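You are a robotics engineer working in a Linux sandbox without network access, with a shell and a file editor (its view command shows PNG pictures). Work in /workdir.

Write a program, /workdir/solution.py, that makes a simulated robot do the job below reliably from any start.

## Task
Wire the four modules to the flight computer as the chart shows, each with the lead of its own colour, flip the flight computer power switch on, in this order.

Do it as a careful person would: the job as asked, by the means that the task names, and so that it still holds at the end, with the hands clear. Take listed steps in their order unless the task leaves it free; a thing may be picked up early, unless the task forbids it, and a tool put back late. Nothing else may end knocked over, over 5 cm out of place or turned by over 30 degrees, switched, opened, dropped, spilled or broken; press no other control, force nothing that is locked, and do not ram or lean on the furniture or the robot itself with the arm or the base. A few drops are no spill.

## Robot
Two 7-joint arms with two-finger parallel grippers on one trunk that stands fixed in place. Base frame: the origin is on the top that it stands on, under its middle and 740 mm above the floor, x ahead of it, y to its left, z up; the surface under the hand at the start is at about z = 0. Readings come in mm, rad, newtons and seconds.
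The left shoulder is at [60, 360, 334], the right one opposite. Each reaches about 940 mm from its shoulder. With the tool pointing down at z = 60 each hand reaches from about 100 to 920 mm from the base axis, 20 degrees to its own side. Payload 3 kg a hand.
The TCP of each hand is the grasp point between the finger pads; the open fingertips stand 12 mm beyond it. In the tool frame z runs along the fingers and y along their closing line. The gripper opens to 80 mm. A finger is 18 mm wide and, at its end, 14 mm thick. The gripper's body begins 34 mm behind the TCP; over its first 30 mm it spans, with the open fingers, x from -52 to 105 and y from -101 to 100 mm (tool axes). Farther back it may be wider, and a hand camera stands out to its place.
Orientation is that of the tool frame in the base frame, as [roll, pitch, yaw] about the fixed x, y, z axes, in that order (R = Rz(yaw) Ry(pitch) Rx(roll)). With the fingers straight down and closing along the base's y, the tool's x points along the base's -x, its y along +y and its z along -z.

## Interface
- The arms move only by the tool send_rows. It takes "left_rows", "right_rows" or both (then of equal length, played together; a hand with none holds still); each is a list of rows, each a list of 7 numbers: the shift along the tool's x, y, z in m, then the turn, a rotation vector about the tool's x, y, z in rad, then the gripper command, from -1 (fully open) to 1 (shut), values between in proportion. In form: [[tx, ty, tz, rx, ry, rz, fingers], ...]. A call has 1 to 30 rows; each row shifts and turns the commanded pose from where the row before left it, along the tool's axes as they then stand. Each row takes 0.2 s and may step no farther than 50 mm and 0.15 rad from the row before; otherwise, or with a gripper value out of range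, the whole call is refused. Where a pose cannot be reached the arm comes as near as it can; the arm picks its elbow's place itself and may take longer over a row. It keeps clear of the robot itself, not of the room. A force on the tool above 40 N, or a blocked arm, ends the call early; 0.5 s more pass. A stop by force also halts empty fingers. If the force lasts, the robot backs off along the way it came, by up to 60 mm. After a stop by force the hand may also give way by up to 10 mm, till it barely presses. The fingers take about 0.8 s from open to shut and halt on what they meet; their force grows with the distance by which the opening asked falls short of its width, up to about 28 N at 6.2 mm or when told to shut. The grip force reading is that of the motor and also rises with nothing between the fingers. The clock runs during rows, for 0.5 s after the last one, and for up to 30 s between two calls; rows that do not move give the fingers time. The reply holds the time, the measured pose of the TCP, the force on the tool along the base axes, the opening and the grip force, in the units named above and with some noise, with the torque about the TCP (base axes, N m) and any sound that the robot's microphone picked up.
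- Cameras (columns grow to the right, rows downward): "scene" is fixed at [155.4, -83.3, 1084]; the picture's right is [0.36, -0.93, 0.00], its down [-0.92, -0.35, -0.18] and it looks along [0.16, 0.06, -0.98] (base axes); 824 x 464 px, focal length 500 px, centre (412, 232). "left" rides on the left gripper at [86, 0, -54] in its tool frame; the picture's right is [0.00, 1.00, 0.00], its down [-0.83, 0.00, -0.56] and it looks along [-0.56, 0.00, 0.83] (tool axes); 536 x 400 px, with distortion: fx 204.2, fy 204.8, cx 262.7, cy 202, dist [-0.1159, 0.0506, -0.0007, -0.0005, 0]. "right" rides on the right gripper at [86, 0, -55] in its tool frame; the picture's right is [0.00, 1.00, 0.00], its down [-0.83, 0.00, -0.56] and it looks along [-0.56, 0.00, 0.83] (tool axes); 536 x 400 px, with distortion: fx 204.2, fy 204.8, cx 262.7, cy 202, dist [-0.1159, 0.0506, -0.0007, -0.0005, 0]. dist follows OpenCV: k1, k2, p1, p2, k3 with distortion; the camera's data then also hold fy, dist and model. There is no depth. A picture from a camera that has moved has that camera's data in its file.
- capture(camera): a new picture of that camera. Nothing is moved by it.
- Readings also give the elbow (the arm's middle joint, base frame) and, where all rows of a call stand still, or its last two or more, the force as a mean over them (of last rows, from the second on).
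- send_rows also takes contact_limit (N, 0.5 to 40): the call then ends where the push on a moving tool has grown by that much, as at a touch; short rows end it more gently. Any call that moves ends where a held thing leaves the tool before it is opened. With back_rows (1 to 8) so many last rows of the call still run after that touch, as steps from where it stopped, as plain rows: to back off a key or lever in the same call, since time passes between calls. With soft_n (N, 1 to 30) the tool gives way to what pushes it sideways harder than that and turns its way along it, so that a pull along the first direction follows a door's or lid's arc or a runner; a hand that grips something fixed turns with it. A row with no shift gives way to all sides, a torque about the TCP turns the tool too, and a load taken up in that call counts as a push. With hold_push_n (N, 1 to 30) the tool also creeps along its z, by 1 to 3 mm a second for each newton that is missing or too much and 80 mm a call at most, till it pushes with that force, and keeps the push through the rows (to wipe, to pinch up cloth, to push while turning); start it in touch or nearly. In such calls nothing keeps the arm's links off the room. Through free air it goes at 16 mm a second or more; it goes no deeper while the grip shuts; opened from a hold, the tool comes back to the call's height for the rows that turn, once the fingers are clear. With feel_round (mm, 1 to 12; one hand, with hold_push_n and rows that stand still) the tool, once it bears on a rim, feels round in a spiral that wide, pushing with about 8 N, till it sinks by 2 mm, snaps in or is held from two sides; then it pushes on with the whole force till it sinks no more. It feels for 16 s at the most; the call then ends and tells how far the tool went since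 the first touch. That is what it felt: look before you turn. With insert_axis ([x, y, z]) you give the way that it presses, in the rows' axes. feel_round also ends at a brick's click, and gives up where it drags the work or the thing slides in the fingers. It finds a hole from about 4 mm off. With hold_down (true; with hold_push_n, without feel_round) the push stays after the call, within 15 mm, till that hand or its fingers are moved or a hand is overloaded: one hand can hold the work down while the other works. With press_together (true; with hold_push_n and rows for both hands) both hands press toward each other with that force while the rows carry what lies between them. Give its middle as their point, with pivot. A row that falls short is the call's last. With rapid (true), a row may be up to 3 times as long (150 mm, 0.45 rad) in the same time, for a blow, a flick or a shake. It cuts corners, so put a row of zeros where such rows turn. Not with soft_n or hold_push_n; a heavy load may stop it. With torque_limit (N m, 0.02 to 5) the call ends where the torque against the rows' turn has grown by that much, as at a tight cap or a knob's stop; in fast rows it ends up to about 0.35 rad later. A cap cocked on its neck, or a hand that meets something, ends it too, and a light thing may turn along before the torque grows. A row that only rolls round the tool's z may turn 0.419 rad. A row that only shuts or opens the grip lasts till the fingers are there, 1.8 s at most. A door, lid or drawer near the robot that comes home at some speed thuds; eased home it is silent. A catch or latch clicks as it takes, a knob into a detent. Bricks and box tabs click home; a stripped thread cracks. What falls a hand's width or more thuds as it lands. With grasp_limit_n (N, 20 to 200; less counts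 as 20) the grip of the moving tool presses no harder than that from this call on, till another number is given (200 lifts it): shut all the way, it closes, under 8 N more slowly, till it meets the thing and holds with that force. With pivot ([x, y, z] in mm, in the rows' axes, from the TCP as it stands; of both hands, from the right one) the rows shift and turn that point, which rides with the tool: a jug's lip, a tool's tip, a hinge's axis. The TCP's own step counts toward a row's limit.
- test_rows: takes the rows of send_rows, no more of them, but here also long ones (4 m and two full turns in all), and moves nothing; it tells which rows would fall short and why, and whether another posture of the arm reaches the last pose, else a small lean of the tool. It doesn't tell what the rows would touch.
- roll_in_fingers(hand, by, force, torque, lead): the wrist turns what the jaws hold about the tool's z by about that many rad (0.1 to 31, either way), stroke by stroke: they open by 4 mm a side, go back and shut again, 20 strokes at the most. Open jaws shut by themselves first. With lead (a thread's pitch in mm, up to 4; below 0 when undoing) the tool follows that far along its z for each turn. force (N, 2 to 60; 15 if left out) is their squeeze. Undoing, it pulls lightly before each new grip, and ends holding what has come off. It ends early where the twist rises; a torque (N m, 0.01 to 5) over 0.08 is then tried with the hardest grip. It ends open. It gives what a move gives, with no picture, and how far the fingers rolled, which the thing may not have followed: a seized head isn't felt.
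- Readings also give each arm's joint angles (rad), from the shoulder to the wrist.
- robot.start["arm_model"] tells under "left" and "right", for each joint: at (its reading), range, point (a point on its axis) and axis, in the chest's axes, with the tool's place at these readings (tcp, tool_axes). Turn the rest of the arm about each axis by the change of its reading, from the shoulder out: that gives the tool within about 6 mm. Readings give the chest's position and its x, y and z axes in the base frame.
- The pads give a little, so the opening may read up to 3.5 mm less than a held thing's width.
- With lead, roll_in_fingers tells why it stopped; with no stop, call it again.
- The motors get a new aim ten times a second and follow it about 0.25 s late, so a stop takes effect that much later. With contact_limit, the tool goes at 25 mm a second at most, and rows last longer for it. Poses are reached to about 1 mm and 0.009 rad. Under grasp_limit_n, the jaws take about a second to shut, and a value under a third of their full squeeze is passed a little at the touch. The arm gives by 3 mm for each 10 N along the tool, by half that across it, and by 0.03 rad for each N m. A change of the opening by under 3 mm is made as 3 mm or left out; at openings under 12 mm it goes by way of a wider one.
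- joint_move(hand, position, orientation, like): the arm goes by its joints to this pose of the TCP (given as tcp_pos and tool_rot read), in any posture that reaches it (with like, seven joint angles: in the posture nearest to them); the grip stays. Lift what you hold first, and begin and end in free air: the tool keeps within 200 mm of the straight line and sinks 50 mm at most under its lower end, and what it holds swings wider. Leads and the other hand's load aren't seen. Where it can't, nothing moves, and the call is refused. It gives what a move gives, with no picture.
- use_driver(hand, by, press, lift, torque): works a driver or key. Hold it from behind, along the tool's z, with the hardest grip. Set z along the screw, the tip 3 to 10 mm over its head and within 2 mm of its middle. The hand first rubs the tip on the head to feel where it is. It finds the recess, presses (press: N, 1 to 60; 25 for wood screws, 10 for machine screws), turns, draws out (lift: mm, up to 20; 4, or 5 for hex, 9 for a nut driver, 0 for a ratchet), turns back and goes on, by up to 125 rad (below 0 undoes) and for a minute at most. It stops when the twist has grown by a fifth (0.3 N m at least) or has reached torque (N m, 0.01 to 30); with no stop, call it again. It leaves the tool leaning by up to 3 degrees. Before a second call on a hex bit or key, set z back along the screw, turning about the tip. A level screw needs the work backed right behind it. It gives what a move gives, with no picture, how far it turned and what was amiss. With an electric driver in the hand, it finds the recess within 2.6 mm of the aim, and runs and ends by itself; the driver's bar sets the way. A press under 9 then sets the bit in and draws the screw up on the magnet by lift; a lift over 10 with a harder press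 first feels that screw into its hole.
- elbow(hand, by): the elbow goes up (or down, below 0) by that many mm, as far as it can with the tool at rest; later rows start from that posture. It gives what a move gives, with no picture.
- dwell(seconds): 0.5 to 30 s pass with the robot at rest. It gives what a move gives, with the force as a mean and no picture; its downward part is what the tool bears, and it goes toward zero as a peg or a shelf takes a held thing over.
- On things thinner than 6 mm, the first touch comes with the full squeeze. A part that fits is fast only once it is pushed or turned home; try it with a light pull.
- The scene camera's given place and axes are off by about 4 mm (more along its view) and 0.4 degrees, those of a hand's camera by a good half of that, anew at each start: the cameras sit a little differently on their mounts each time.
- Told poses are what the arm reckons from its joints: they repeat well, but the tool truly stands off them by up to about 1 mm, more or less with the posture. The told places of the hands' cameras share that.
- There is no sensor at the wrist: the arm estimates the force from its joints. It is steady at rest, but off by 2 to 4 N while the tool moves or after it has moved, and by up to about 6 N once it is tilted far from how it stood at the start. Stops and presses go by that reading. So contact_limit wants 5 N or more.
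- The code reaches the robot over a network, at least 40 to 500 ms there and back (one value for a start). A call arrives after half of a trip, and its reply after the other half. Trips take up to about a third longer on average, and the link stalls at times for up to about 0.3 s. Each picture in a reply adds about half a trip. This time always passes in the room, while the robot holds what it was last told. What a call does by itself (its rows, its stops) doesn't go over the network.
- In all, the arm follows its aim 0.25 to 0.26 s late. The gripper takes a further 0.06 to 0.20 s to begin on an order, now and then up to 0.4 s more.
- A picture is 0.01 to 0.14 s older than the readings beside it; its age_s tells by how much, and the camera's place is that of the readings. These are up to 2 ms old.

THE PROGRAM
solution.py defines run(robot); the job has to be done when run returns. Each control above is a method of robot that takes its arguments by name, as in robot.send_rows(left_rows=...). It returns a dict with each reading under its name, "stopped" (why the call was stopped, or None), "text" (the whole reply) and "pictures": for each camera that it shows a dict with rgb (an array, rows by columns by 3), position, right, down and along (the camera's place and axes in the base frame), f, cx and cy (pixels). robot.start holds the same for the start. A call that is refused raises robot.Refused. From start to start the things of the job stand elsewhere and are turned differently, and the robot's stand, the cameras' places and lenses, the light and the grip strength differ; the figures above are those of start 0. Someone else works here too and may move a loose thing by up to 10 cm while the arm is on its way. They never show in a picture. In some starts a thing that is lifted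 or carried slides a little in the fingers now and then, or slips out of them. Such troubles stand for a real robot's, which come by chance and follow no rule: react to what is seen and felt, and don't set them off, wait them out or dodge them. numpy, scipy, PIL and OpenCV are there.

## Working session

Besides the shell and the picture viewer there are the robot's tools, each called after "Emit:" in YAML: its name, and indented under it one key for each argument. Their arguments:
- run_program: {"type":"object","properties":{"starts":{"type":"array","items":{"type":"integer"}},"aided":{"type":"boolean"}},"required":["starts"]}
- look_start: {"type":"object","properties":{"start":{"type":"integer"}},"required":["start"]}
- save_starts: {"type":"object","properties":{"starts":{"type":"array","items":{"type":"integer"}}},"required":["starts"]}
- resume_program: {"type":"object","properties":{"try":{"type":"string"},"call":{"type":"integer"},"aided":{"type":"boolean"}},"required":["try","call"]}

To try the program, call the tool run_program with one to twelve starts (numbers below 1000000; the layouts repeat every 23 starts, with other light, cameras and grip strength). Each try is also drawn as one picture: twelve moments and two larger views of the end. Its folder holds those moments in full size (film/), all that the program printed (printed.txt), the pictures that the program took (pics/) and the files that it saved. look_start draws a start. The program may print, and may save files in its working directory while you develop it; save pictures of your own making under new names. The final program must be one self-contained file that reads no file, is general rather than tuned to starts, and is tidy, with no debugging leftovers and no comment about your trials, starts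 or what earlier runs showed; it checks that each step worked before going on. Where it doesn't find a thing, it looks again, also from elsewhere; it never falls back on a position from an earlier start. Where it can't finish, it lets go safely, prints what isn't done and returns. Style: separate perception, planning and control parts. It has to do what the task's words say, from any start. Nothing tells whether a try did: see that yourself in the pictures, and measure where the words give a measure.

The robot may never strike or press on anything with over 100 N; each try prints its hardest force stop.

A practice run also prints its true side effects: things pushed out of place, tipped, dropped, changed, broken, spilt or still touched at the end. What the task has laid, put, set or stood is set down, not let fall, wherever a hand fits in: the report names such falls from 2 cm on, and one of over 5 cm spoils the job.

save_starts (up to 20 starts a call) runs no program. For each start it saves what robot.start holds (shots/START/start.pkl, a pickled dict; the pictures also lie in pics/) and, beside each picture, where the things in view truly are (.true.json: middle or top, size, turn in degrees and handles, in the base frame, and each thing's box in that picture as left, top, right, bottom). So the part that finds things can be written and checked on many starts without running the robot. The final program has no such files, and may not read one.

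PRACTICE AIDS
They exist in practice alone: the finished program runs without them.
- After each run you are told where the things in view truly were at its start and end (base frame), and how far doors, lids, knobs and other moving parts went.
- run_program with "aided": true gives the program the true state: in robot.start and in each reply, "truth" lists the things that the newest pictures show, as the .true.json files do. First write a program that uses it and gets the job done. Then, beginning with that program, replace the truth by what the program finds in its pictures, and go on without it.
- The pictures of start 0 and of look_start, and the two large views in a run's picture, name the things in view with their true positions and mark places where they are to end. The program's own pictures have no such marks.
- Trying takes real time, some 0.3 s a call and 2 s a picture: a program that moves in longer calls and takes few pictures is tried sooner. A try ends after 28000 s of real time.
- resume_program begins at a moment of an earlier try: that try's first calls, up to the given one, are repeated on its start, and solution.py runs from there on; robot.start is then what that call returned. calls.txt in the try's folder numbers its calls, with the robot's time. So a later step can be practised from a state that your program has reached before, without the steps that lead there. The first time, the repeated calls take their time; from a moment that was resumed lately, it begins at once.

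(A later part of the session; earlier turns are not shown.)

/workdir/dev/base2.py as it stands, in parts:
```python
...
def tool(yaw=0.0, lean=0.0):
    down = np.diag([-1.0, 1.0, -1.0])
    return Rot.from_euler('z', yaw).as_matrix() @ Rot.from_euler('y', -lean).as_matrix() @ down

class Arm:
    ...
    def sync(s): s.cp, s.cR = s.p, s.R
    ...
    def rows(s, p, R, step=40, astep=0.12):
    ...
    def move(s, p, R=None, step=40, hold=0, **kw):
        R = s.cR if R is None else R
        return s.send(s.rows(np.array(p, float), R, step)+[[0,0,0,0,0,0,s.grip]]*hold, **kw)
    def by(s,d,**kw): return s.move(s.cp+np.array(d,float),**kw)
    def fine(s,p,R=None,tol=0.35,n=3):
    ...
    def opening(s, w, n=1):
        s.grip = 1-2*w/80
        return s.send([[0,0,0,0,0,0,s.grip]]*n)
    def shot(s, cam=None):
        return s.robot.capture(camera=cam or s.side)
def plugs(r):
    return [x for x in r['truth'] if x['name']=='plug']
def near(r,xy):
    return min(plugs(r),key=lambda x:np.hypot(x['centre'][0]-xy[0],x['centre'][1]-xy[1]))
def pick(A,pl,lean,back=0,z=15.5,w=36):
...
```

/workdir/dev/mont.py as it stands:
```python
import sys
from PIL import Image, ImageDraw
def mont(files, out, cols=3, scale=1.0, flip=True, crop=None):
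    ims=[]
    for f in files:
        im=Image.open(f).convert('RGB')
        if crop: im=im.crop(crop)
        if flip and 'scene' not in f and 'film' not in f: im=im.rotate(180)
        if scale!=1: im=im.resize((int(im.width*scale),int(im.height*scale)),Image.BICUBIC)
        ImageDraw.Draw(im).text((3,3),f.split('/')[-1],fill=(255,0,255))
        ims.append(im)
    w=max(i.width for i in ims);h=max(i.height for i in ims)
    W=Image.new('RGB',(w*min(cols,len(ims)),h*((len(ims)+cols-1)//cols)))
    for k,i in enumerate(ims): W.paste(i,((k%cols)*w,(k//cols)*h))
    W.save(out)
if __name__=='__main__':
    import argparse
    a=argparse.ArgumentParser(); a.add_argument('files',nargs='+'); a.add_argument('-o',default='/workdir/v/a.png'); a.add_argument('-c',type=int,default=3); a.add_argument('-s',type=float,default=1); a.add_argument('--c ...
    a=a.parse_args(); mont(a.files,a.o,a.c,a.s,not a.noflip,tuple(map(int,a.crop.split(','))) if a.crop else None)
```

Emit:
run_program:
  starts: [0]
  aided: true

```text
start 0: the program ran to its end; ended at 58 s after 47 calls; force stops 0; side effects: rig red plug lidar is still touched; picture: runs/011_start0/film.png
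truly, at the start (base frame, mm): data lead middle [273.0, 69.0, 4.0]; plug middle [398.0, 128.0, 7.0], turned -92.0 degrees; plug middle [393.0, 2.0, 7.0], turned -90.0 degrees; data lead middle [262.0, -246.0, 3.0]; plug middle [399.0, -238.0, 7.0], turned -114.0 degrees; plug middle [349.0, -352.0, 7.0], turned -114.0 degrees; data lead middle [271.0, 235.0, 3.0]; plug middle [375.0, 325.0, 7.0], turned -76.0 degrees; plug middle [405.0, 205.0, 7.0], turned -76.0 degrees; data lead middle [290.0, -62.0, 3.0]; plug middle [427.0, -52.0, 7.0], turned -105.0 degrees; plug middle [382.0, -161.0, 7.0], turned -114.0 degrees; flight computer power switch middle [497.0, -70.0, 72.0], turned to -0.0 degrees (shut 0.0, open 50.0); wiring chart middle [624.0, 0.0, 171.0], turned -90.0 degrees; brushless motor middle [764.0, 262.0, 178.0], turned 70.0 degrees; propeller middle [880.0, -210.0, 168.0], turned -2.0 degrees
truly, at the end (base frame, mm): data lead middle [303.0, 0.0, 18.0]; plug middle [426.0, -52.0, 62.0], turned -112.0 degrees; plug middle [395.0, -2.0, 7.0], turned -74.0 degrees; data lead middle [262.0, -246.0, 3.0]; plug middle [399.0, -238.0, 7.0], turned -114.0 degrees; plug middle [349.0, -352.0, 7.0], turned -114.0 degrees; data lead middle [271.0, 235.0, 3.0]; plug middle [405.0, 205.0, 7.0], turned -76.0 degrees; data lead middle [316.0, -54.0, 6.0]; plug middle [430.0, -52.0, 7.0], turned -109.0 degrees; plug middle [440.0, -80.0, 24.0], turned -90.0 degrees; flight computer power switch middle [497.0, -70.0, 72.0], turned to -0.0 degrees (shut 0.0, open 50.0); wiring chart middle [624.0, 0.0, 171.0], turned -90.0 degrees
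truly, parts that move: flight computer power switch turns from 0 (shut) to 50 (open) degrees: -0 at the start, -0 to -0 on the way, -0 at the end
] err [-10.3   0.4  -0.3] [-0.3  0.3  0.1] F [-1.1, 0.0, -1.4] w 19.3 ['heard: snap', 'stopped in row 11 (right hand): the force on the tool change']
r 23.2 p [441.2 -80.8  33.4] err [ 0.  -0.1  0. ] [ 0.1 -0.4  0. ] F [0.6, -0.4, -1.7] w 30.4 []
r 24.3 p [441.4 -82.   73.6] err [ 0.2 -1.2  0.2] [0. 0. 0.] F [2.4, -0.2, -1.0] w 30.4 []
[([440.0, -80.0, 24.0], -90.0, 90)]
r 29.2 p [ 379.8 -301.1  198.5] err [-0.2 -1.1 -1.5] [ 0.3 -0.1  0.1] F [1.6, -2.4, -1.8] w 30.4 []
l 30.5 p [379.9 200.5 300.2] err [-0.1  0.5  0.2] [-0.2 -0.2  0.1] F [1.2, 0.7, -0.4] w 80.0 []
l 32.6 p [380.  128.9  54.9] err [-0.5  0.3  0.4] [ 0.3  0.2 -0.1] F [0.4, 0.4, 0.0] w 35.9 []
  fine [380.5 128.8  14.8] [-0.   0.2  0.3] 2
l 36.8 p [380.4 128.1  14.9] err [-0.1 -0.5  0.4] [-0.1 -0.3  0. ] F [1.3, -0.2, -0.2] w 19.1 []
l 37.9 p [380.1 129.3  34.9] err [-0.4  0.7  0.4] [-0.1 -0.2  0. ] F [2.0, -0.2, -1.9] w 19.1 []
{'name': 'plug', 'centre': [398.0, 129.0, 27.0], 'size': [20.0, 14.0, 47.0], 'yaw': -92.0, 'tilt': 90, 'foot_top_z': [20.0, 34.0]}
[-17.11430091   0.52292623   8.88860239]
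l 39.4 p [387.8  31.3  36.7] err [-0.6 -0.2  0.7] [-0.2 -0.1  0. ] F [0.4, 1.4, -0.5] w 19.1 []
l 40.7 p [397.7 -49.3  36.3] err [-0.7 -0.8  0.3] [-0.2 -0.1  0. ] F [0.6, 0.5, -0.4] w 19.1 []
  fine [411.5 -48.6  32.2] [ 0.1 -0.1  0.2] 2
[([430.0, -48.0, 25.0], -90.0, 90), ([440.0, -80.0, 24.0], -90.0, 90)]
l 46.7 p [416.1 -48.3  31.9] err [-4.3  0.2 -0.1] [-0.2  0.  -0.1] F [-8.7, 2.6, 2.3] w 19.1 []
[([434.0, -48.0, 24.0], -90.0, 89), ([440.0, -80.0, 24.0], -90.0, 90)]
l 49.4 p [415.2 -48.5  31.8] err [-5.2  0.  -0.2] [-0.3 -0.1 -0.1] F [0.1, 0.5, -0.8] w 25.2 []
l 50.4 p [410.2 -48.5  31.6] err [ 5.   0.  -0.2] [ 0.1 -0.1 -0.1] F [1.6, 0.4, -1.1] w 25.2 []
[([423.0, -52.0, 21.0], -122.0, 91), ([440.0, -80.0, 24.0], -90.0, 90)]
l 51.8 p [410.1 -48.6  31.5] err [ 4.9 -0.1 -0.3] [ 0.1 -0.   0. ] F [1.7, 0.6, -1.1] w 20.4 []
[([427.0, -51.0, 21.0], -106.0, 90), ([440.0, -80.0, 24.0], -90.0, 90)]
l 54.3 p [413.9 -49.4  31.8] err [-17.3  -0.9   0. ] [ 0.3  0.5 -0.4] F [-0.1, 0.0, 0.3] w 20.2 ['stopped in row 8 (left hand): the force on the tool changed ']
l 55.2 p [408.9 -48.1  31.8] err [0.  1.3 0. ] [-0.3 -0.7  0.5] F [1.6, 0.1, -1.2] w 20.2 []
l 56.7 p [408.9 -47.9  31.8] err [0.  1.5 0. ] [-0.3 -0.7  0.5] F [1.7, 0.1, -1.2] w 21.0 []
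l 58.1 p [408.2 -48.6  72.2] err [-0.7  0.8  0.4] [-0.3 -0.7  0.6] F [-0.3, 1.1, 0.7] w 21.0 []
[([426.0, -52.0, 62.0], -112.0, 91), ([440.0, -80.0, 24.0], -90.0, 90)]
```

```bash
cd /workdir; cat runs/011*/printed.txt | cut -c1-260 | head -20;  python3 dev/mont.py $(ls runs/011_start0/pics/*left.png | tail -n 6)  -c 6 --crop 140,200,400,380 -s 1
```

```text
r 2.6 p [ 400.6 -249.8  358.6] err [0.6 0.2 1.6] [ 0.1 -0.1 -0.2] F [-0.5, -1.0, -0.2] w 80.0 []
r 5.9 p [ 379.2 -159.9  120. ] err [-0.8  0.1  0. ] [ 0.2  0.2 -0.1] F [1.5, -3.0, 0.3] w 80.0 []
r 7.5 p [ 381.7 -161.2   56.1] err [-0.3 -0.2 -0.4] [-0.3  0.  -0.2] F [1.8, -1.0, -1.0] w 36.1 []
  fine [ 382.4 -161.6   16.8] [ 0.4 -0.6  0.3] 2
r 12.7 p [ 382.3 -161.5   16.7] err [ 0.3 -0.5  0.2] [-0.4 -0.   0. ] F [1.2, -1.7, -0.6] w 19.3 []
r 13.8 p [ 381.7 -160.9   36.7] err [-0.3  0.1  0.2] [-0.4  0.   0. ] F [1.4, -1.1, -0.2] w 19.3 []
{'name': 'plug', 'centre': [381.0, -160.0, 27.0], 'size': [20.0, 14.0, 47.0], 'yaw': -114.0, 'tilt': 90, 'foot_top_z': [20.0, 34.0]}
r 15.6 p [415.7 -80.4  37.4] err [-0.8  0.7 -0.3] [-0.1 -0.2 -0.1] F [-0.4, 0.3, -2.1] w 19.3 []
  fine [429.5 -81.   33.1] [-0.   0.1 -0.6] 2
r 22.1 p [441.2 -80.7  33.4] err [-10.3   0.4  -0.3] [-0.3  0.3  0.1] F [-1.1, 0.0, -1.4] w 19.3 ['heard: snap', 'stopped in row 11 (right hand): the force on the tool change']
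r 23.2 p [441.2 -80.8  33.4] err [ 0.  -0.1  0. ] [ 0.1 -0.4  0. ] F [0.6, -0.4, -1.7] w 30.4 []
r 24.3 p [441.4 -82.   73.6] err [ 0.2 -1.2  0.2] [0. 0. 0.] F [2.4, -0.2, -1.0] w 30.4 []
[([440.0, -80.0, 24.0], -90.0, 90)]
r 29.2 p [ 379.8 -301.1  198.5] err [-0.2 -1.1 -1.5] [ 0.3 -0.1  0.1] F [1.6, -2.4, -1.8] w 30.4 []
l 30.5 p [379.9 200.5 300.2] err [-0.1  0.5  0.2] [-0.2 -0.2  0.1] F [1.2, 0.7, -0.4] w 80.0 []
l 32.6 p [380.  128.9  54.9] err [-0.5  0.3  0.4] [ 0.3  0.2 -0.1] F [0.4, 0.4, 0.0] w 35.9 []
  fine [380.5 128.8  14.8] [-0.   0.2  0.3] 2
l 36.8 p [380.4 128.1  14.9] err [-0.1 -0.5  0.4] [-0.1 -0.3  0. ] F [1.3, -0.2, -0.2] w 19.1 []
l 37.9 p [380.1 129.3  34.9] err [-0.4  0.7  0.4] [-0.1 -0.2  0. ] F [2.0, -0.2, -1.9] w 19.1 []
{'name': 'plug', 'centre': [398.0, 129.0, 27.0], 'size': [20.0, 14.0, 47.0], 'yaw': -92.0, 'tilt': 90, 'foot_top_z': [20.0, 34.0]}
```

View /workdir/v/a.png

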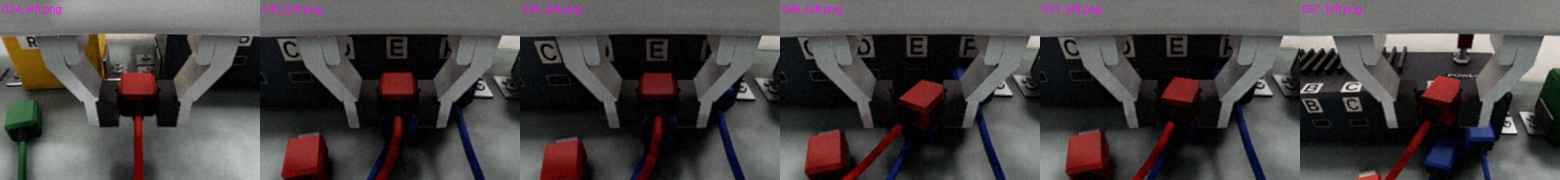

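```bash
cd /workdir; cat dev/base2.py - > solution.py <<'EOF'

def hi(r): return [(p['centre'],p['yaw'],p['tilt']) for p in plugs(r) if p['centre'][2]>10]
def run(robot):
    R = Arm(robot,'right'); L=Arm(robot,'left')
    lean=np.radians(20); T=tool(0,lean)
    R.move([400,-250,357],tool())
    R.move([380,-160,120],T)
    off=pick(R,near(robot.start,(382,-161)),lean,z=16.5)
    p=np.array([441,-80.7,24])-T@off
    R.move(p+[-25,0,4],T)
    R.fine(p+[-12,0,0],T)
    R.by([22,0,0],step=2,contact_limit=22); R.sync()
    R.opening(30); R.sync()
    R.by([0,0,40]); r=R.shot(); print(hi(r))
    R.move([380,-300,200])
    lean=0; T=tool(0,lean)
    L.move([380,200,300],T)
    off=pick(L,near(robot.start,(398,128)),lean,back=24,z=14.5,w=20)
    print(off)
    p=np.array([441,-48,24])-T@off
    L.move(p+[-35,80,4],T)
    L.move(p+[-25,0,4],T)
    for dy,dz in [(0,0),(0,1.2),(0,-1.2),(1.2,0),(-1.2,0),(0,0)]:
        print('OFFSET',dy,dz)
        L.fine(p+[-13,dy,dz],T); r=L.shot(); print(hi(r))
        L.by([24,0,0],step=2,contact_limit=22); L.sync()
        r=L.shot(); print(hi(r))
        L.by([-20,0,0],step=4); L.sync()
EOF
```

```text
(no output)
```

Emit:
run_program:
  starts: [0]
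  aided: true

```text
start 0: the program ran to its end; ended at 82 s after 66 calls; force stops 0; side effects: rig red plug lidar is still touched; rig red lead is still touched; picture: runs/012_start0/film.png
truly, at the start (base frame, mm): data lead middle [273.0, 69.0, 4.0]; plug middle [398.0, 128.0, 7.0], turned -92.0 degrees; plug middle [393.0, 2.0, 7.0], turned -90.0 degrees; data lead middle [262.0, -246.0, 3.0]; plug middle [399.0, -238.0, 7.0], turned -114.0 degrees; plug middle [349.0, -352.0, 7.0], turned -114.0 degrees; data lead middle [271.0, 235.0, 3.0]; plug middle [375.0, 325.0, 7.0], turned -76.0 degrees; plug middle [405.0, 205.0, 7.0], turned -76.0 degrees; data lead middle [290.0, -62.0, 3.0]; plug middle [427.0, -52.0, 7.0], turned -105.0 degrees; plug middle [382.0, -161.0, 7.0], turned -114.0 degrees; flight computer power switch middle [497.0, -70.0, 72.0], turned to -0.0 degrees (shut 0.0, open 50.0); wiring chart middle [624.0, 0.0, 171.0], turned -90.0 degrees; brushless motor middle [764.0, 262.0, 178.0], turned 70.0 degrees; propeller middle [880.0, -210.0, 168.0], turned -2.0 degrees
truly, at the end (base frame, mm): data lead middle [290.0, -31.0, 6.0]; plug middle [412.0, -49.0, 24.0], turned -91.0 degrees; plug middle [394.0, -4.0, 7.0], turned -65.0 degrees; data lead middle [262.0, -246.0, 3.0]; plug middle [399.0, -238.0, 7.0], turned -114.0 degrees; plug middle [349.0, -352.0, 7.0], turned -114.0 degrees; data lead middle [271.0, 235.0, 3.0]; data lead middle [315.0, -53.0, 6.0]; plug middle [427.0, -52.0, 7.0], turned -110.0 degrees; plug middle [440.0, -80.0, 24.0], turned -90.0 degrees; flight computer power switch middle [497.0, -70.0, 72.0], turned to -0.0 degrees (shut 0.0, open 50.0); wiring chart middle [624.0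, 0.0, 171.0], turned -90.0 degrees
truly, parts that move: flight computer power switch turns from 0 (shut) to 50 (open) degrees: -0 at the start, -0 to -0 on the way, -0 at the end
90.0, 91), ([440.0, -80.0, 24.0], -90.0, 90)]
l 49.0 p [393.9 -48.   32.1] err [0.5 0.3 0.4] [-0.2 -0.6 -0.2] F [1.2, -0.5, -1.0] w 5.0 ['heard: pop']
OFFSET 0 1.2
  fine [403.7 -47.8  33.2] [-0.2 -0.   0.1] 1
[([431.0, -48.0, 25.0], -91.0, 88), ([440.0, -80.0, 24.0], -90.0, 90)]
l 53.8 p [413.2 -48.2  32.6] err [-14.7  -0.4  -0.5] [-0.   0.1 -0. ] F [0.1, 1.3, 0.9] w 5.0 ['heard: snap', 'stopped in row 11 (left hand): the force on the tool changed']
[([440.0, -48.0, 24.0], -90.0, 89), ([440.0, -80.0, 24.0], -90.0, 90)]
l 55.8 p [393.6 -48.4  32.9] err [ 0.4 -0.2  0.3] [-0.1 -0.1  0.1] F [1.5, 0.4, -1.5] w 5.0 ['heard: pop']
OFFSET 0 -1.2
  fine [404.1 -48.   30.6] [ 0.2 -0.2 -0.1] 2
[([431.0, -49.0, 23.0], -92.0, 89), ([440.0, -80.0, 24.0], -90.0, 90)]
l 61.4 p [411.9 -48.6  30.5] err [-16.   -0.8  -0.2] [-0.1  0.2 -0.4] F [6.1, 0.5, -0.9] w 5.0 ['heard: snap', 'stopped in row 9 (left hand): the force on the tool changed ']
[([439.0, -48.0, 23.0], -89.0, 92), ([440.0, -80.0, 24.0], -90.0, 90)]
l 63.3 p [389.5 -47.8  30.6] err [-2.4  0.8  0.1] [-0.  -0.1  0.1] F [1.8, -0.6, -0.4] w 5.0 ['heard: pop']
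OFFSET 1.2 0
  fine [404.2 -46.5  32. ] [0.3 0.1 0.1] 1
[([432.0, -47.0, 25.0], -90.0, 92), ([440.0, -80.0, 24.0], -90.0, 90)]
l 68.3 p [412.8 -47.4  31.6] err [-15.1  -0.8  -0.3] [ 0.4  0.5 -0.4] F [1.0, -0.8, -0.1] w 5.0 ['heard: snap', 'stopped in row 11 (left hand): the force on the tool changed']
[([440.0, -48.0, 24.0], -91.0, 91), ([440.0, -80.0, 24.0], -90.0, 90)]
l 70.3 p [392.6 -47.1  32.2] err [-0.2  0.3  0.6] [-0.3 -0.7  0.6] F [0.7, 0.4, 0.2] w 5.0 ['heard: pop']
OFFSET -1.2 0
  fine [403.9 -49.2  31.7] [-0.  -0.2 -0.2] 1
[([432.0, -50.0, 24.0], -92.0, 90), ([440.0, -80.0, 24.0], -90.0, 90)]
l 74.5 p [404.3 -48.9  28.6] err [-23.6   0.1  -3.3] [ 0.5  0.6 -0.4] F [-0.6, 0.5, 0.9] w 5.0 ['stopped in row 7 (left hand): the force on the tool changed ']
[([432.0, -50.0, 22.0], -93.0, 94), ([440.0, -80.0, 24.0], -90.0, 90)]
l 76.5 p [384.3 -48.5  28.8] err [0.  0.4 0.2] [0. 0. 0.] F [2.0, 0.4, -1.0] w 5.0 []
OFFSET 0 0
  fine [403.8 -47.8  32. ] [-0.1 -0.   0.1] 0
[([431.0, -49.0, 26.0], -93.0, 95), ([440.0, -80.0, 24.0], -90.0, 90)]
l 80.0 p [404.7 -49.1  28.5] err [-23.2  -1.3  -3.4] [ 0.3  0.8 -0.6] F [0.4, 0.9, 0.2] w 5.0 ['stopped in row 8 (left hand): the force on the tool changed ']
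[([432.0, -49.0, 24.0], -91.0, 100), ([440.0, -80.0, 24.0], -90.0, 90)]
l 82.0 p [384.8 -49.2  28.8] err [ 0.1 -0.1  0.3] [-0.  -0.1  0. ] F [1.7, 0.1, -0.2] w 5.0 []
```

```bash
cd /workdir; cat runs/012*/printed.txt | cut -c1-200 | sed -n 14,34p;  python3 dev/mont.py $(ls runs/012_start0/pics/*left.png | sed -n 2,7p)  -c 6 --crop 140,200,400,380 -s 1
```

```text
r 29.1 p [ 379.2 -301.4  197.7] err [-0.8 -1.4 -2.3] [ 0.4 -0.1 -0.2] F [2.3, -2.4, -1.8] w 30.4 []
l 30.4 p [379.1 200.3 299.7] err [-0.9  0.3 -0.3] [-0.  -0.2  0.1] F [1.0, 0.7, -0.2] w 80.0 []
l 32.7 p [374.  128.9  54.4] err [-0.   0.1 -0.1] [ 0.   0.1 -0.2] F [1.9, 0.0, -0.8] w 20.2 []
  fine [374.  128.9  14.8] [-0.   0.1  0.3] 2
l 38.1 p [373.9 128.9  14.8] err [-0.1  0.1  0.3] [ 0.2 -0.3  0.3] F [0.7, 0.3, 0.9] w 5.7 []
l 39.3 p [373.3 129.2  34. ] err [-0.7  0.4 -0.5] [ 0.2 -0.3  0.3] F [1.3, 0.5, -0.3] w 5.7 []
{'name': 'plug', 'centre': [398.0, 128.0, 26.0], 'size': [20.0, 14.0, 47.0], 'yaw': -92.0, 'tilt': 90, 'foot_top_z': [19.0, 33.0]}
[-24.0767765   -0.21498137   7.91976115]
l 40.9 p [381.2  32.2  36.3] err [-0.7 -0.   0.4] [ 0.3 -0.2  0.2] F [1.2, 0.5, -0.3] w 5.7 []
l 42.2 p [391.4 -48.4  36.3] err [-0.5 -0.6  0.4] [ 0.2 -0.2  0.2] F [-0.3, 0.8, 1.2] w 5.7 []
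OFFSET 0 0
  fine [404.  -47.5  32. ] [0.1 0.3 0.1] 1
[([431.0, -48.0, 24.0], -91.0, 90), ([440.0, -80.0, 24.0], -90.0, 90)]
l 47.0 p [413.4 -48.3  31.7] err [-14.5  -0.5  -0.2] [ 0.3  0.5 -0.3] F [-0.7, 0.9, 1.2] w 5.0 ['heard: snap', 'stopped in row 11 (left hand): the force on the tool changed']
[([440.0, -48.0, 24.0], -90.0, 91), ([440.0, -80.0, 24.0], -90.0, 90)]
l 49.0 p [393.9 -48.   32.1] err [0.5 0.3 0.4] [-0.2 -0.6 -0.2] F [1.2, -0.5, -1.0] w 5.0 ['heard: pop']
OFFSET 0 1.2
  fine [403.7 -47.8  33.2] [-0.2 -0.   0.1] 1
[([431.0, -48.0, 25.0], -91.0, 88), ([440.0, -80.0, 24.0], -90.0, 90)]
l 53.8 p [413.2 -48.2  32.6] err [-14.7  -0.4  -0.5] [-0.   0.1 -0. ] F [0.1, 1.3, 0.9] w 5.0 ['heard: snap', 'stopped in row 11 (left hand): the force on the tool changed']
[([440.0, -48.0, 24.0], -90.0, 89), ([440.0, -80.0, 24.0], -90.0, 90)]
```

View /workdir/v/a.png

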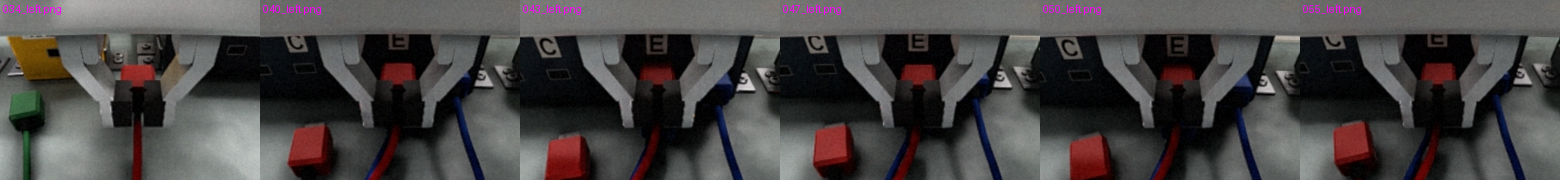

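```bash
cd /workdir; cat dev/base2.py - > solution.py <<'EOF'

import pickle
def both(L,R,pl,Rl,pr,Rr):
    a=L.rows(np.array(pl,float),Rl); b=R.rows(np.array(pr,float),Rr)
    n=max(len(a),len(b))
    a+=[[0,0,0,0,0,0,L.grip]]*(n-len(a)); b+=[[0,0,0,0,0,0,R.grip]]*(n-len(b))
    L.r=R.r=L.robot.send_rows(left_rows=a,right_rows=b)
def run(robot):
    R = Arm(robot,'right'); L=Arm(robot,'left')
    log=[]
    y0=[t for t in robot.start['truth'] if 'switch' in t['name']]
    def shot(A,tag):
        r=A.shot(); log.append(dict(tag=tag,side=A.side,pic=r['pictures'][A.side],truth=r['truth'],p=A.p,R=A.R,q=A.r[A.side+'_joint angles'])); return r
    both(L,R,[L.p[0],L.p[1],max(L.p[2],390)],tool(),[R.p[0],R.p[1],max(R.p[2],390)],tool())
    both(L,R,[400,220,390],tool(),[400,-220,390],tool())
    both(L,R,[290,220,240],tool(0,-0.15),[290,-220,240],tool(0,-0.15))
    y0+=[t for t in shot(L,'survey')['truth']+shot(R,'survey')['truth'] if 'switch' in t['name']]
    y0=y0[0]['centre'][1]+70
    both(L,R,[330,450,300],tool(),[330,-450,300],tool())
    for A,s in ((L,1),(R,-1)):
        A.move([380,y0+s*60,200],tool(0,0))
        for p,y,l in [([430,70*s,130],-0.6*s,0.1),([420,0,150],0,-0.1),([430,-70*s,130],0.6*s,0.1),([410,0,140],0,0.7)]:
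            A.move(np.array(p)+[0,y0,0],tool(y,l),hold=1); shot(A,'cal')
        if s==1:
            A.move([450,y0,280],tool(0,0.9),hold=1); shot(A,'chart')
        A.move([410,y0+s*250,110],tool(0,0.35),hold=1); shot(A,'mod')
        A.move([330,450*s,300],tool())
    pickle.dump(log,open('log.pkl','wb'))
EOF
```

```text
(no output)
```

Emit:
run_program:
  starts: [0,1,2,3,4,5,6,7,8,9,10,11]
  aided: true

```text
start 0: the program ran to its end; ended at 45 s after 32 calls; force stops 0; side effects: none; picture: runs/013_start0/film.png
truly, at the start (base frame, mm): data lead middle [273.0, 69.0, 4.0]; plug middle [398.0, 128.0, 7.0], turned -92.0 degrees; plug middle [393.0, 2.0, 7.0], turned -90.0 degrees; data lead middle [262.0, -246.0, 3.0]; plug middle [399.0, -238.0, 7.0], turned -114.0 degrees; plug middle [349.0, -352.0, 7.0], turned -114.0 degrees; data lead middle [271.0, 235.0, 3.0]; plug middle [375.0, 325.0, 7.0], turned -76.0 degrees; plug middle [405.0, 205.0, 7.0], turned -76.0 degrees; data lead middle [290.0, -62.0, 3.0]; plug middle [427.0, -52.0, 7.0], turned -105.0 degrees; plug middle [382.0, -161.0, 7.0], turned -114.0 degrees; flight computer power switch middle [497.0, -70.0, 72.0], turned to -0.0 degrees (shut 0.0, open 50.0); wiring chart middle [624.0, 0.0, 171.0], turned -90.0 degrees; brushless motor middle [764.0, 262.0, 178.0], turned 70.0 degrees; propeller middle [880.0, -210.0, 168.0], turned -2.0 degrees
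truly, at the end (base frame, mm): data lead middle [273.0, 69.0, 4.0]; plug middle [398.0, 128.0, 7.0], turned -92.0 degrees; plug middle [393.0, 2.0, 7.0], turned -90.0 degrees; data lead middle [262.0, -246.0, 3.0]; plug middle [399.0, -238.0, 7.0], turned -114.0 degrees; plug middle [349.0, -352.0, 7.0], turned -114.0 degrees; data lead middle [271.0, 235.0, 3.0]; plug middle [375.0, 325.0, 7.0], turned -76.0 degrees; plug middle [405.0, 205.0, 7.0], turned -76.0 degrees; data lead middle [290.0, -62.0, 3.0]; plug middle [427.0, -52.0, 7.0], turned -105.0 degrees; plug middle [382.0, -161.0, 7.0], turned -114.0 degrees; flight computer power switch middle [497.0, -70.0, 72.0], turned to -0.0 degrees (shut 0.0, open 50.0); wiring chart middle [624.0, 0.0, 171.0], turned -90.0 degrees
truly, parts that move: flight computer power switch turns from 0 (shut) to 50 (open) degrees: -0 at the start, -0 to -0 on the way, -0 at the end
l 10.4 p [379.   59.3 199. ] err [-1.  -0.7 -1. ] [ 0.3 -0.  -0.2] F [0.8, 0.7, 1.1] w 80.0 []
l 12.5 p [428.8  70.1 129.4] err [-1.2  0.1 -0.6] [-0.1 -0.2 -0.1] F [0.9, 0.5, 0.6] w 80.0 []
l 14.9 p [ 4.187e+02 -4.000e-01  1.492e+02] err [-1.3 -0.4 -0.8] [ 0.2 -0.1  0. ] F [1.0, 1.4, -0.6] w 80.0 []
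l 17.3 p [429.  -69.8 129.8] err [-1.   0.2 -0.2] [ 0.2  0.1 -0.1] F [1.1, 1.0, -0.5] w 80.0 []
l 20.5 p [408.9  -0.5 139.5] err [-1.1 -0.5 -0.5] [ 0.2 -0.1 -0.1] F [0.2, 0.5, -0.5] w 80.0 []
l 22.5 p [4.485e+02 2.000e-01 2.795e+02] err [-1.5  0.2 -0.5] [-0.1  0.1 -0.1] F [-0.7, -0.3, -1.9] w 80.0 []
l 25.6 p [409.  249.5 109. ] err [-1.  -0.5 -1. ] [-0.1 -0.1 -0. ] F [0.7, 0.1, -0.2] w 80.0 []
l 27.3 p [387.3 303.5 158.7] err [  57.3 -146.5 -141.3] [ -0.4 -15.1  -0.4] F [0.2, 0.7, -0.8] w 80.0 []
r 30.2 p [379.1 -60.1 200.4] err [-0.9 -0.1  0.4] [-0.3  0.3  0.1] F [0.1, -1.6, -2.7] w 80.0 []
r 32.3 p [428.8 -70.6 129.6] err [-1.2 -0.6 -0.4] [0.1 0.2 0.2] F [2.0, -1.9, -1.1] w 80.0 []
r 34.7 p [419.    0.5 149.8] err [-1.   0.5 -0.2] [-0.1  0.2 -0.2] F [-0.5, -2.7, -2.1] w 80.0 []
r 37.1 p [428.7  70.2 130. ] err [-1.3  0.2  0. ] [ 0.   0.1 -0.1] F [1.9, -2.2, 0.2] w 80.0 []
r 40.3 p [4.094e+02 3.000e-01 1.400e+02] err [-0.6  0.3  0. ] [-0.1  0.  -0.1] F [1.6, -1.8, -0.2] w 80.0 []
r 43.0 p [ 408.6 -250.5  109.9] err [-1.4 -0.5 -0.1] [ 0.  -0.1 -0.1] F [-2.1, -1.2, 0.0] w 80.0 []
r 44.7 p [ 387.5 -303.1  159.4] err [  57.5  146.9 -140.6] [  0.1 -15.1   0. ] F [1.1, 0.3, -1.3] w 80.0 []

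start 1: the program ran to its end; ended at 43 s after 32 calls; force stops 0; side effects: none; picture: runs/013_start1/film.png
truly, at the start (base frame, mm): data lead middle [245.0, 133.0, 3.0]; plug middle [368.0, 196.0, 7.0], turned -90.0 degrees; plug middle [368.0, 72.0, 7.0], turned -91.0 degrees; data lead middle [406.0, -272.0, 3.0]; plug middle [545.0, -287.0, 7.0], turned -124.0 degrees; plug middle [475.0, -389.0, 7.0], turned -124.0 degrees; data lead middle [319.0, 381.0, 3.0]; plug middle [457.0, 383.0, 7.0], turned -116.0 degrees; plug middle [402.0, 271.0, 7.0], turned -116.0 degrees; data lead middle [275.0, -4.0, 3.0]; plug middle [414.0, 14.0, 7.0], turned -111.0 degrees; plug middle [369.0, -101.0, 7.0], turned -111.0 degrees; flight computer power switch middle [497.0, -70.0, 72.0], turned to -0.0 degrees (shut 0.0, open 50.0); brushless motor middle [764.0, 262.0, 178.0], turned 70.0 degrees; wiring chart middle [624.0, 0.0, 171.0], turned -90.0 degrees; sanding stick middle [845.0, 105.0, 167.0], turned 3.0 degrees
truly, at the end (base frame, mm): data lead middle [245.0, 133.0, 3.0]; plug middle [368.0, 196.0, 7.0], turned -90.0 degrees; plug middle [368.0, 72.0, 7.0], turned -91.0 degrees; data lead middle [406.0, -272.0, 3.0]; plug middle [545.0, -287.0, 7.0], turned -124.0 degrees; plug middle [475.0, -389.0, 7.0], turned -124.0 degrees; data lead middle [319.0, 381.0, 3.0]; plug middle [457.0, 383.0, 7.0], turned -116.0 degrees; plug middle [402.0, 271.0, 7.0], turned -116.0 degrees; data lead middle [275.0, -4.0, 3.0]; plug middle [414.0, 14.0, 7.0], turned -111.0 degrees; plug middle [369.0, -101.0, 7.0], turned -111.0 degrees; flight computer power switch middle [497.0, -70.0, 72.0], turned to -0.0 degrees (shut 0.0, open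 50.0); wiring chart middle [624.0, 0.0, 171.0], turned -90.0 degrees
truly, parts that move: flight computer power switch turns from 0 (shut) to 50 (open) degrees: -0 at the start, -0 to -0 on the way, -0 at the end
l 9.4 p [379.2  59.2 199.1] err [-0.8 -0.8 -0.9] [0.4 0.1 0.1] F [2.2, 1.1, -1.0] w 80.0 []
l 11.3 p [429.7  70.2 129.4] err [-0.3  0.2 -0.6] [ 0.  -0.1  0.1] F [0.1, -0.7, 1.2] w 80.0 []
l 13.4 p [ 4.189e+02 -1.000e-01  1.496e+02] err [-1.1 -0.1 -0.4] [ 0.2 -0.1 -0.1] F [0.3, 1.9, -1.0] w 80.0 []
l 15.6 p [429.5 -70.3 129.8] err [-0.5 -0.3 -0.2] [-0.1 -0.2  0.3] F [-1.1, 0.3, -1.3] w 80.0 []
l 18.4 p [408.8  -0.7 139.1] err [-1.2 -0.7 -0.9] [-0.  -0.2 -0.1] F [-3.1, 2.8, 0.6] w 80.0 []
l 20.2 p [449.6  -0.  279.3] err [-0.4 -0.  -0.7] [-0.   0.2  0.1] F [-2.1, 1.5, 1.6] w 80.0 []
l 23.3 p [409.2 249.1 109.8] err [-0.8 -0.9 -0.2] [-0.2 -0.  -0. ] F [-0.3, -1.3, 1.6] w 80.0 []
l 27.4 p [328.5 449.  299.4] err [-1.5 -1.  -0.6] [-0.3 -0.3 -0.1] F [0.1, -0.1, -0.5] w 80.0 []
r 30.2 p [379.1 -59.4 199.8] err [-0.9  0.6 -0.2] [-0.3 -0.   0. ] F [0.3, -0.2, 0.8] w 80.0 []
r 32.3 p [429.5 -69.4 130. ] err [-0.5  0.6  0. ] [-0.1 -0.1  0. ] F [1.4, -0.8, 0.5] w 80.0 []
r 34.4 p [419.2   0.  149.6] err [-0.8  0.  -0.4] [ 0.3 -0.1 -0.1] F [0.5, -0.8, -0.2] w 80.0 []
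r 36.5 p [429.3  70.1 129.6] err [-0.7  0.1 -0.4] [ 0.2 -0.  -0. ] F [1.2, -0.3, 0.2] w 80.0 []
r 39.5 p [4.088e+02 4.000e-01 1.403e+02] err [-1.2  0.4  0.3] [-0.  -0.   0.2] F [0.7, -0.3, -0.6] w 80.0 []
r 41.8 p [ 409.1 -249.8  109.1] err [-0.9  0.2 -0.9] [ 0.1 -0.1 -0.1] F [1.2, 0.1, 0.9] w 80.0 []
r 43.2 p [ 387.4 -303.7  159. ] err [  57.4  146.3 -141. ] [  0.3 -15.    0. ] F [1.7, 1.2, 0.1] w 80.0 []

start 2: the program ran to its end; ended at 42 s after 32 calls; force stops 0; side effects: none; picture: runs/013_start2/film.png
truly, at the start (base frame, mm): data lead middle [219.0, 45.0, 3.0]; plug middle [320.0, 139.0, 7.0], turned -74.0 degrees; plug middle [354.0, 20.0, 7.0], turned -74.0 degrees; data lead middle [173.0, -168.0, 4.0]; plug middle [300.0, -114.0, 7.0], turned -93.0 degrees; plug middle [292.0, -237.0, 7.0], turned -94.0 degrees; data lead middle [282.0, 249.0, 3.0]; plug middle [416.0, 279.0, 7.0], turned -104.0 degrees; plug middle [385.0, 158.0, 7.0], turned -104.0 degrees; data lead middle [252.0, -112.0, 3.0]; plug middle [371.0, -43.0, 7.0], turned -87.0 degrees; plug middle [378.0, -167.0, 7.0], turned -87.0 degrees; flight computer power switch middle [497.0, -70.0, 72.0], turned to -0.0 degrees (shut 0.0, open 50.0); brushless motor middle [756.0, 182.0, 178.0], turned 110.0 degrees; brushless motor middle [764.0, 262.0, 178.0], turned 70.0 degrees; servo middle [870.0, 190.0, 179.0], turned -8.0 degrees
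truly, at the end (base frame, mm): data lead middle [219.0, 45.0, 3.0]; plug middle [320.0, 139.0, 7.0], turned -74.0 degrees; plug middle [354.0, 20.0, 7.0], turned -74.0 degrees; data lead middle [173.0, -168.0, 4.0]; plug middle [300.0, -114.0, 7.0], turned -93.0 degrees; plug middle [292.0, -237.0, 7.0], turned -94.0 degrees; data lead middle [282.0, 249.0, 3.0]; plug middle [416.0, 279.0, 7.0], turned -104.0 degrees; plug middle [385.0, 158.0, 7.0], turned -104.0 degrees; data lead middle [252.0, -112.0, 3.0]; plug middle [371.0, -43.0, 7.0], turned -87.0 degrees; plug middle [378.0, -167.0, 7.0], turned -87.0 degrees; flight computer power switch middle [497.0, -70.0, 72.0], turned to -0.0 degrees (shut 0.0, open 50.0); brushless motor middle [764.0, 262.0, 178.0], turned 70.0 degrees; wiring chart middle [624.0, 0.0, 171.0], turned -90.0 degrees; brushless motor middle [756.0, 182.0, 178.0], turned 110.0 degrees
truly, parts that move: flight computer power switch turns from 0 (shut) to 50 (open) degrees: -0 at the start, -0 to -0 on the way, -0 at the end; propeller balancer test button slides from 0 (shut) to 3 (open) mm: -0 at the start, -0 to -0 on the way, -0 at the end
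l 9.8 p [378.8  60.  199.4] err [-1.2  0.  -0.6] [ 0.3  0.1 -0.1] F [-0.8, 0.9, 0.0] w 79.9 []
l 11.8 p [428.8  70.3 129.7] err [-1.2  0.3 -0.3] [-0.  -0.1  0.1] F [-0.6, 0.8, -1.6] w 79.9 []
l 14.1 p [4.188e+02 3.000e-01 1.500e+02] err [-1.2  0.3  0. ] [ 0.3 -0.1 -0.1] F [-1.6, 1.0, -2.1] w 79.9 []
l 16.3 p [428.9 -69.5 130.1] err [-1.1  0.5  0.1] [-0.1 -0.   0.1] F [-1.6, 0.2, 0.4] w 79.9 []
l 19.2 p [409.    0.9 139.8] err [-1.   0.9 -0.2] [-0.2 -0.1 -0.2] F [2.1, 2.3, -1.4] w 79.9 []
l 21.1 p [4.485e+02 4.000e-01 2.800e+02] err [-1.5  0.4  0. ] [-0.2  0.2 -0.2] F [-0.2, 2.9, 0.0] w 79.9 []
l 24.2 p [409.  249.6 109.6] err [-1.  -0.4 -0.4] [-0.1 -0.2 -0.2] F [-1.3, 0.6, -2.1] w 79.9 []
l 26.0 p [387.5 303.4 158.7] err [  57.5 -146.6 -141.3] [ -0.3 -15.1  -0.2] F [-2.0, 0.2, -1.8] w 79.9 []
r 29.0 p [378.6 -59.7 199.4] err [-1.4  0.3 -0.6] [0.  0.1 0.2] F [-0.7, 0.1, 0.2] w 79.9 []
r 31.0 p [428.9 -69.9 129.9] err [-1.1  0.1 -0.1] [-0.   0.1  0. ] F [1.1, -0.2, -0.5] w 79.9 []
r 33.2 p [4.194e+02 2.000e-01 1.499e+02] err [-0.6  0.2 -0.1] [-0.3  0.1  0.1] F [-1.0, -0.8, 0.0] w 79.9 []
r 35.4 p [429.1  70.3 129.6] err [-0.9  0.3 -0.4] [0.1 0.  0.1] F [0.5, -0.5, -0.6] w 79.9 []
r 38.5 p [409.   1. 140.] err [-1.  1.  0.] [ 0.1 -0.2  0.2] F [0.4, 0.0, -0.9] w 79.9 []
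r 40.9 p [ 408.7 -249.8  109.6] err [-1.3  0.2 -0.4] [ 0.2 -0.1  0.1] F [-0.5, -0.5, -0.5] w 79.9 []
r 42.4 p [ 387.2 -303.9  159.8] err [  57.2  146.1 -140.2] [  0.3 -15.2   0. ] F [0.0, 0.8, -0.9] w 79.9 []

start 3: the program ran to its end; ended at 43 s after 32 calls; force stops 0; side effects: none; picture: runs/013_start3/film.png
truly, at the start (base frame, mm): data lead middle [172.0, -97.0, 3.0]; plug middle [249.0, 17.0, 7.0], turned -60.0 degrees; plug middle [310.0, -91.0, 7.0], turned -60.0 degrees; data lead middle [342.0, -347.0, 3.0]; plug middle [445.0, -256.0, 7.0], turned -75.0 degrees; plug middle [477.0, -376.0, 7.0], turned -75.0 degrees; data lead middle [282.0, 328.0, 3.0]; plug middle [418.0, 304.0, 7.0], turned -127.0 degrees; plug middle [344.0, 205.0, 7.0], turned -127.0 degrees; data lead middle [301.0, -26.0, 4.0]; plug middle [430.0, -6.0, 7.0], turned -113.0 degrees; plug middle [381.0, -120.0, 7.0], turned -113.0 degrees; flight computer power switch middle [497.0, -70.0, 72.0], turned to -0.0 degrees (shut 0.0, open 50.0); brushless motor middle [764.0, 262.0, 178.0], turned 70.0 degrees; wiring chart middle [624.0, 0.0, 171.0], turned -90.0 degrees; servo middle [870.0, 190.0, 179.0], turned -8.0 degrees
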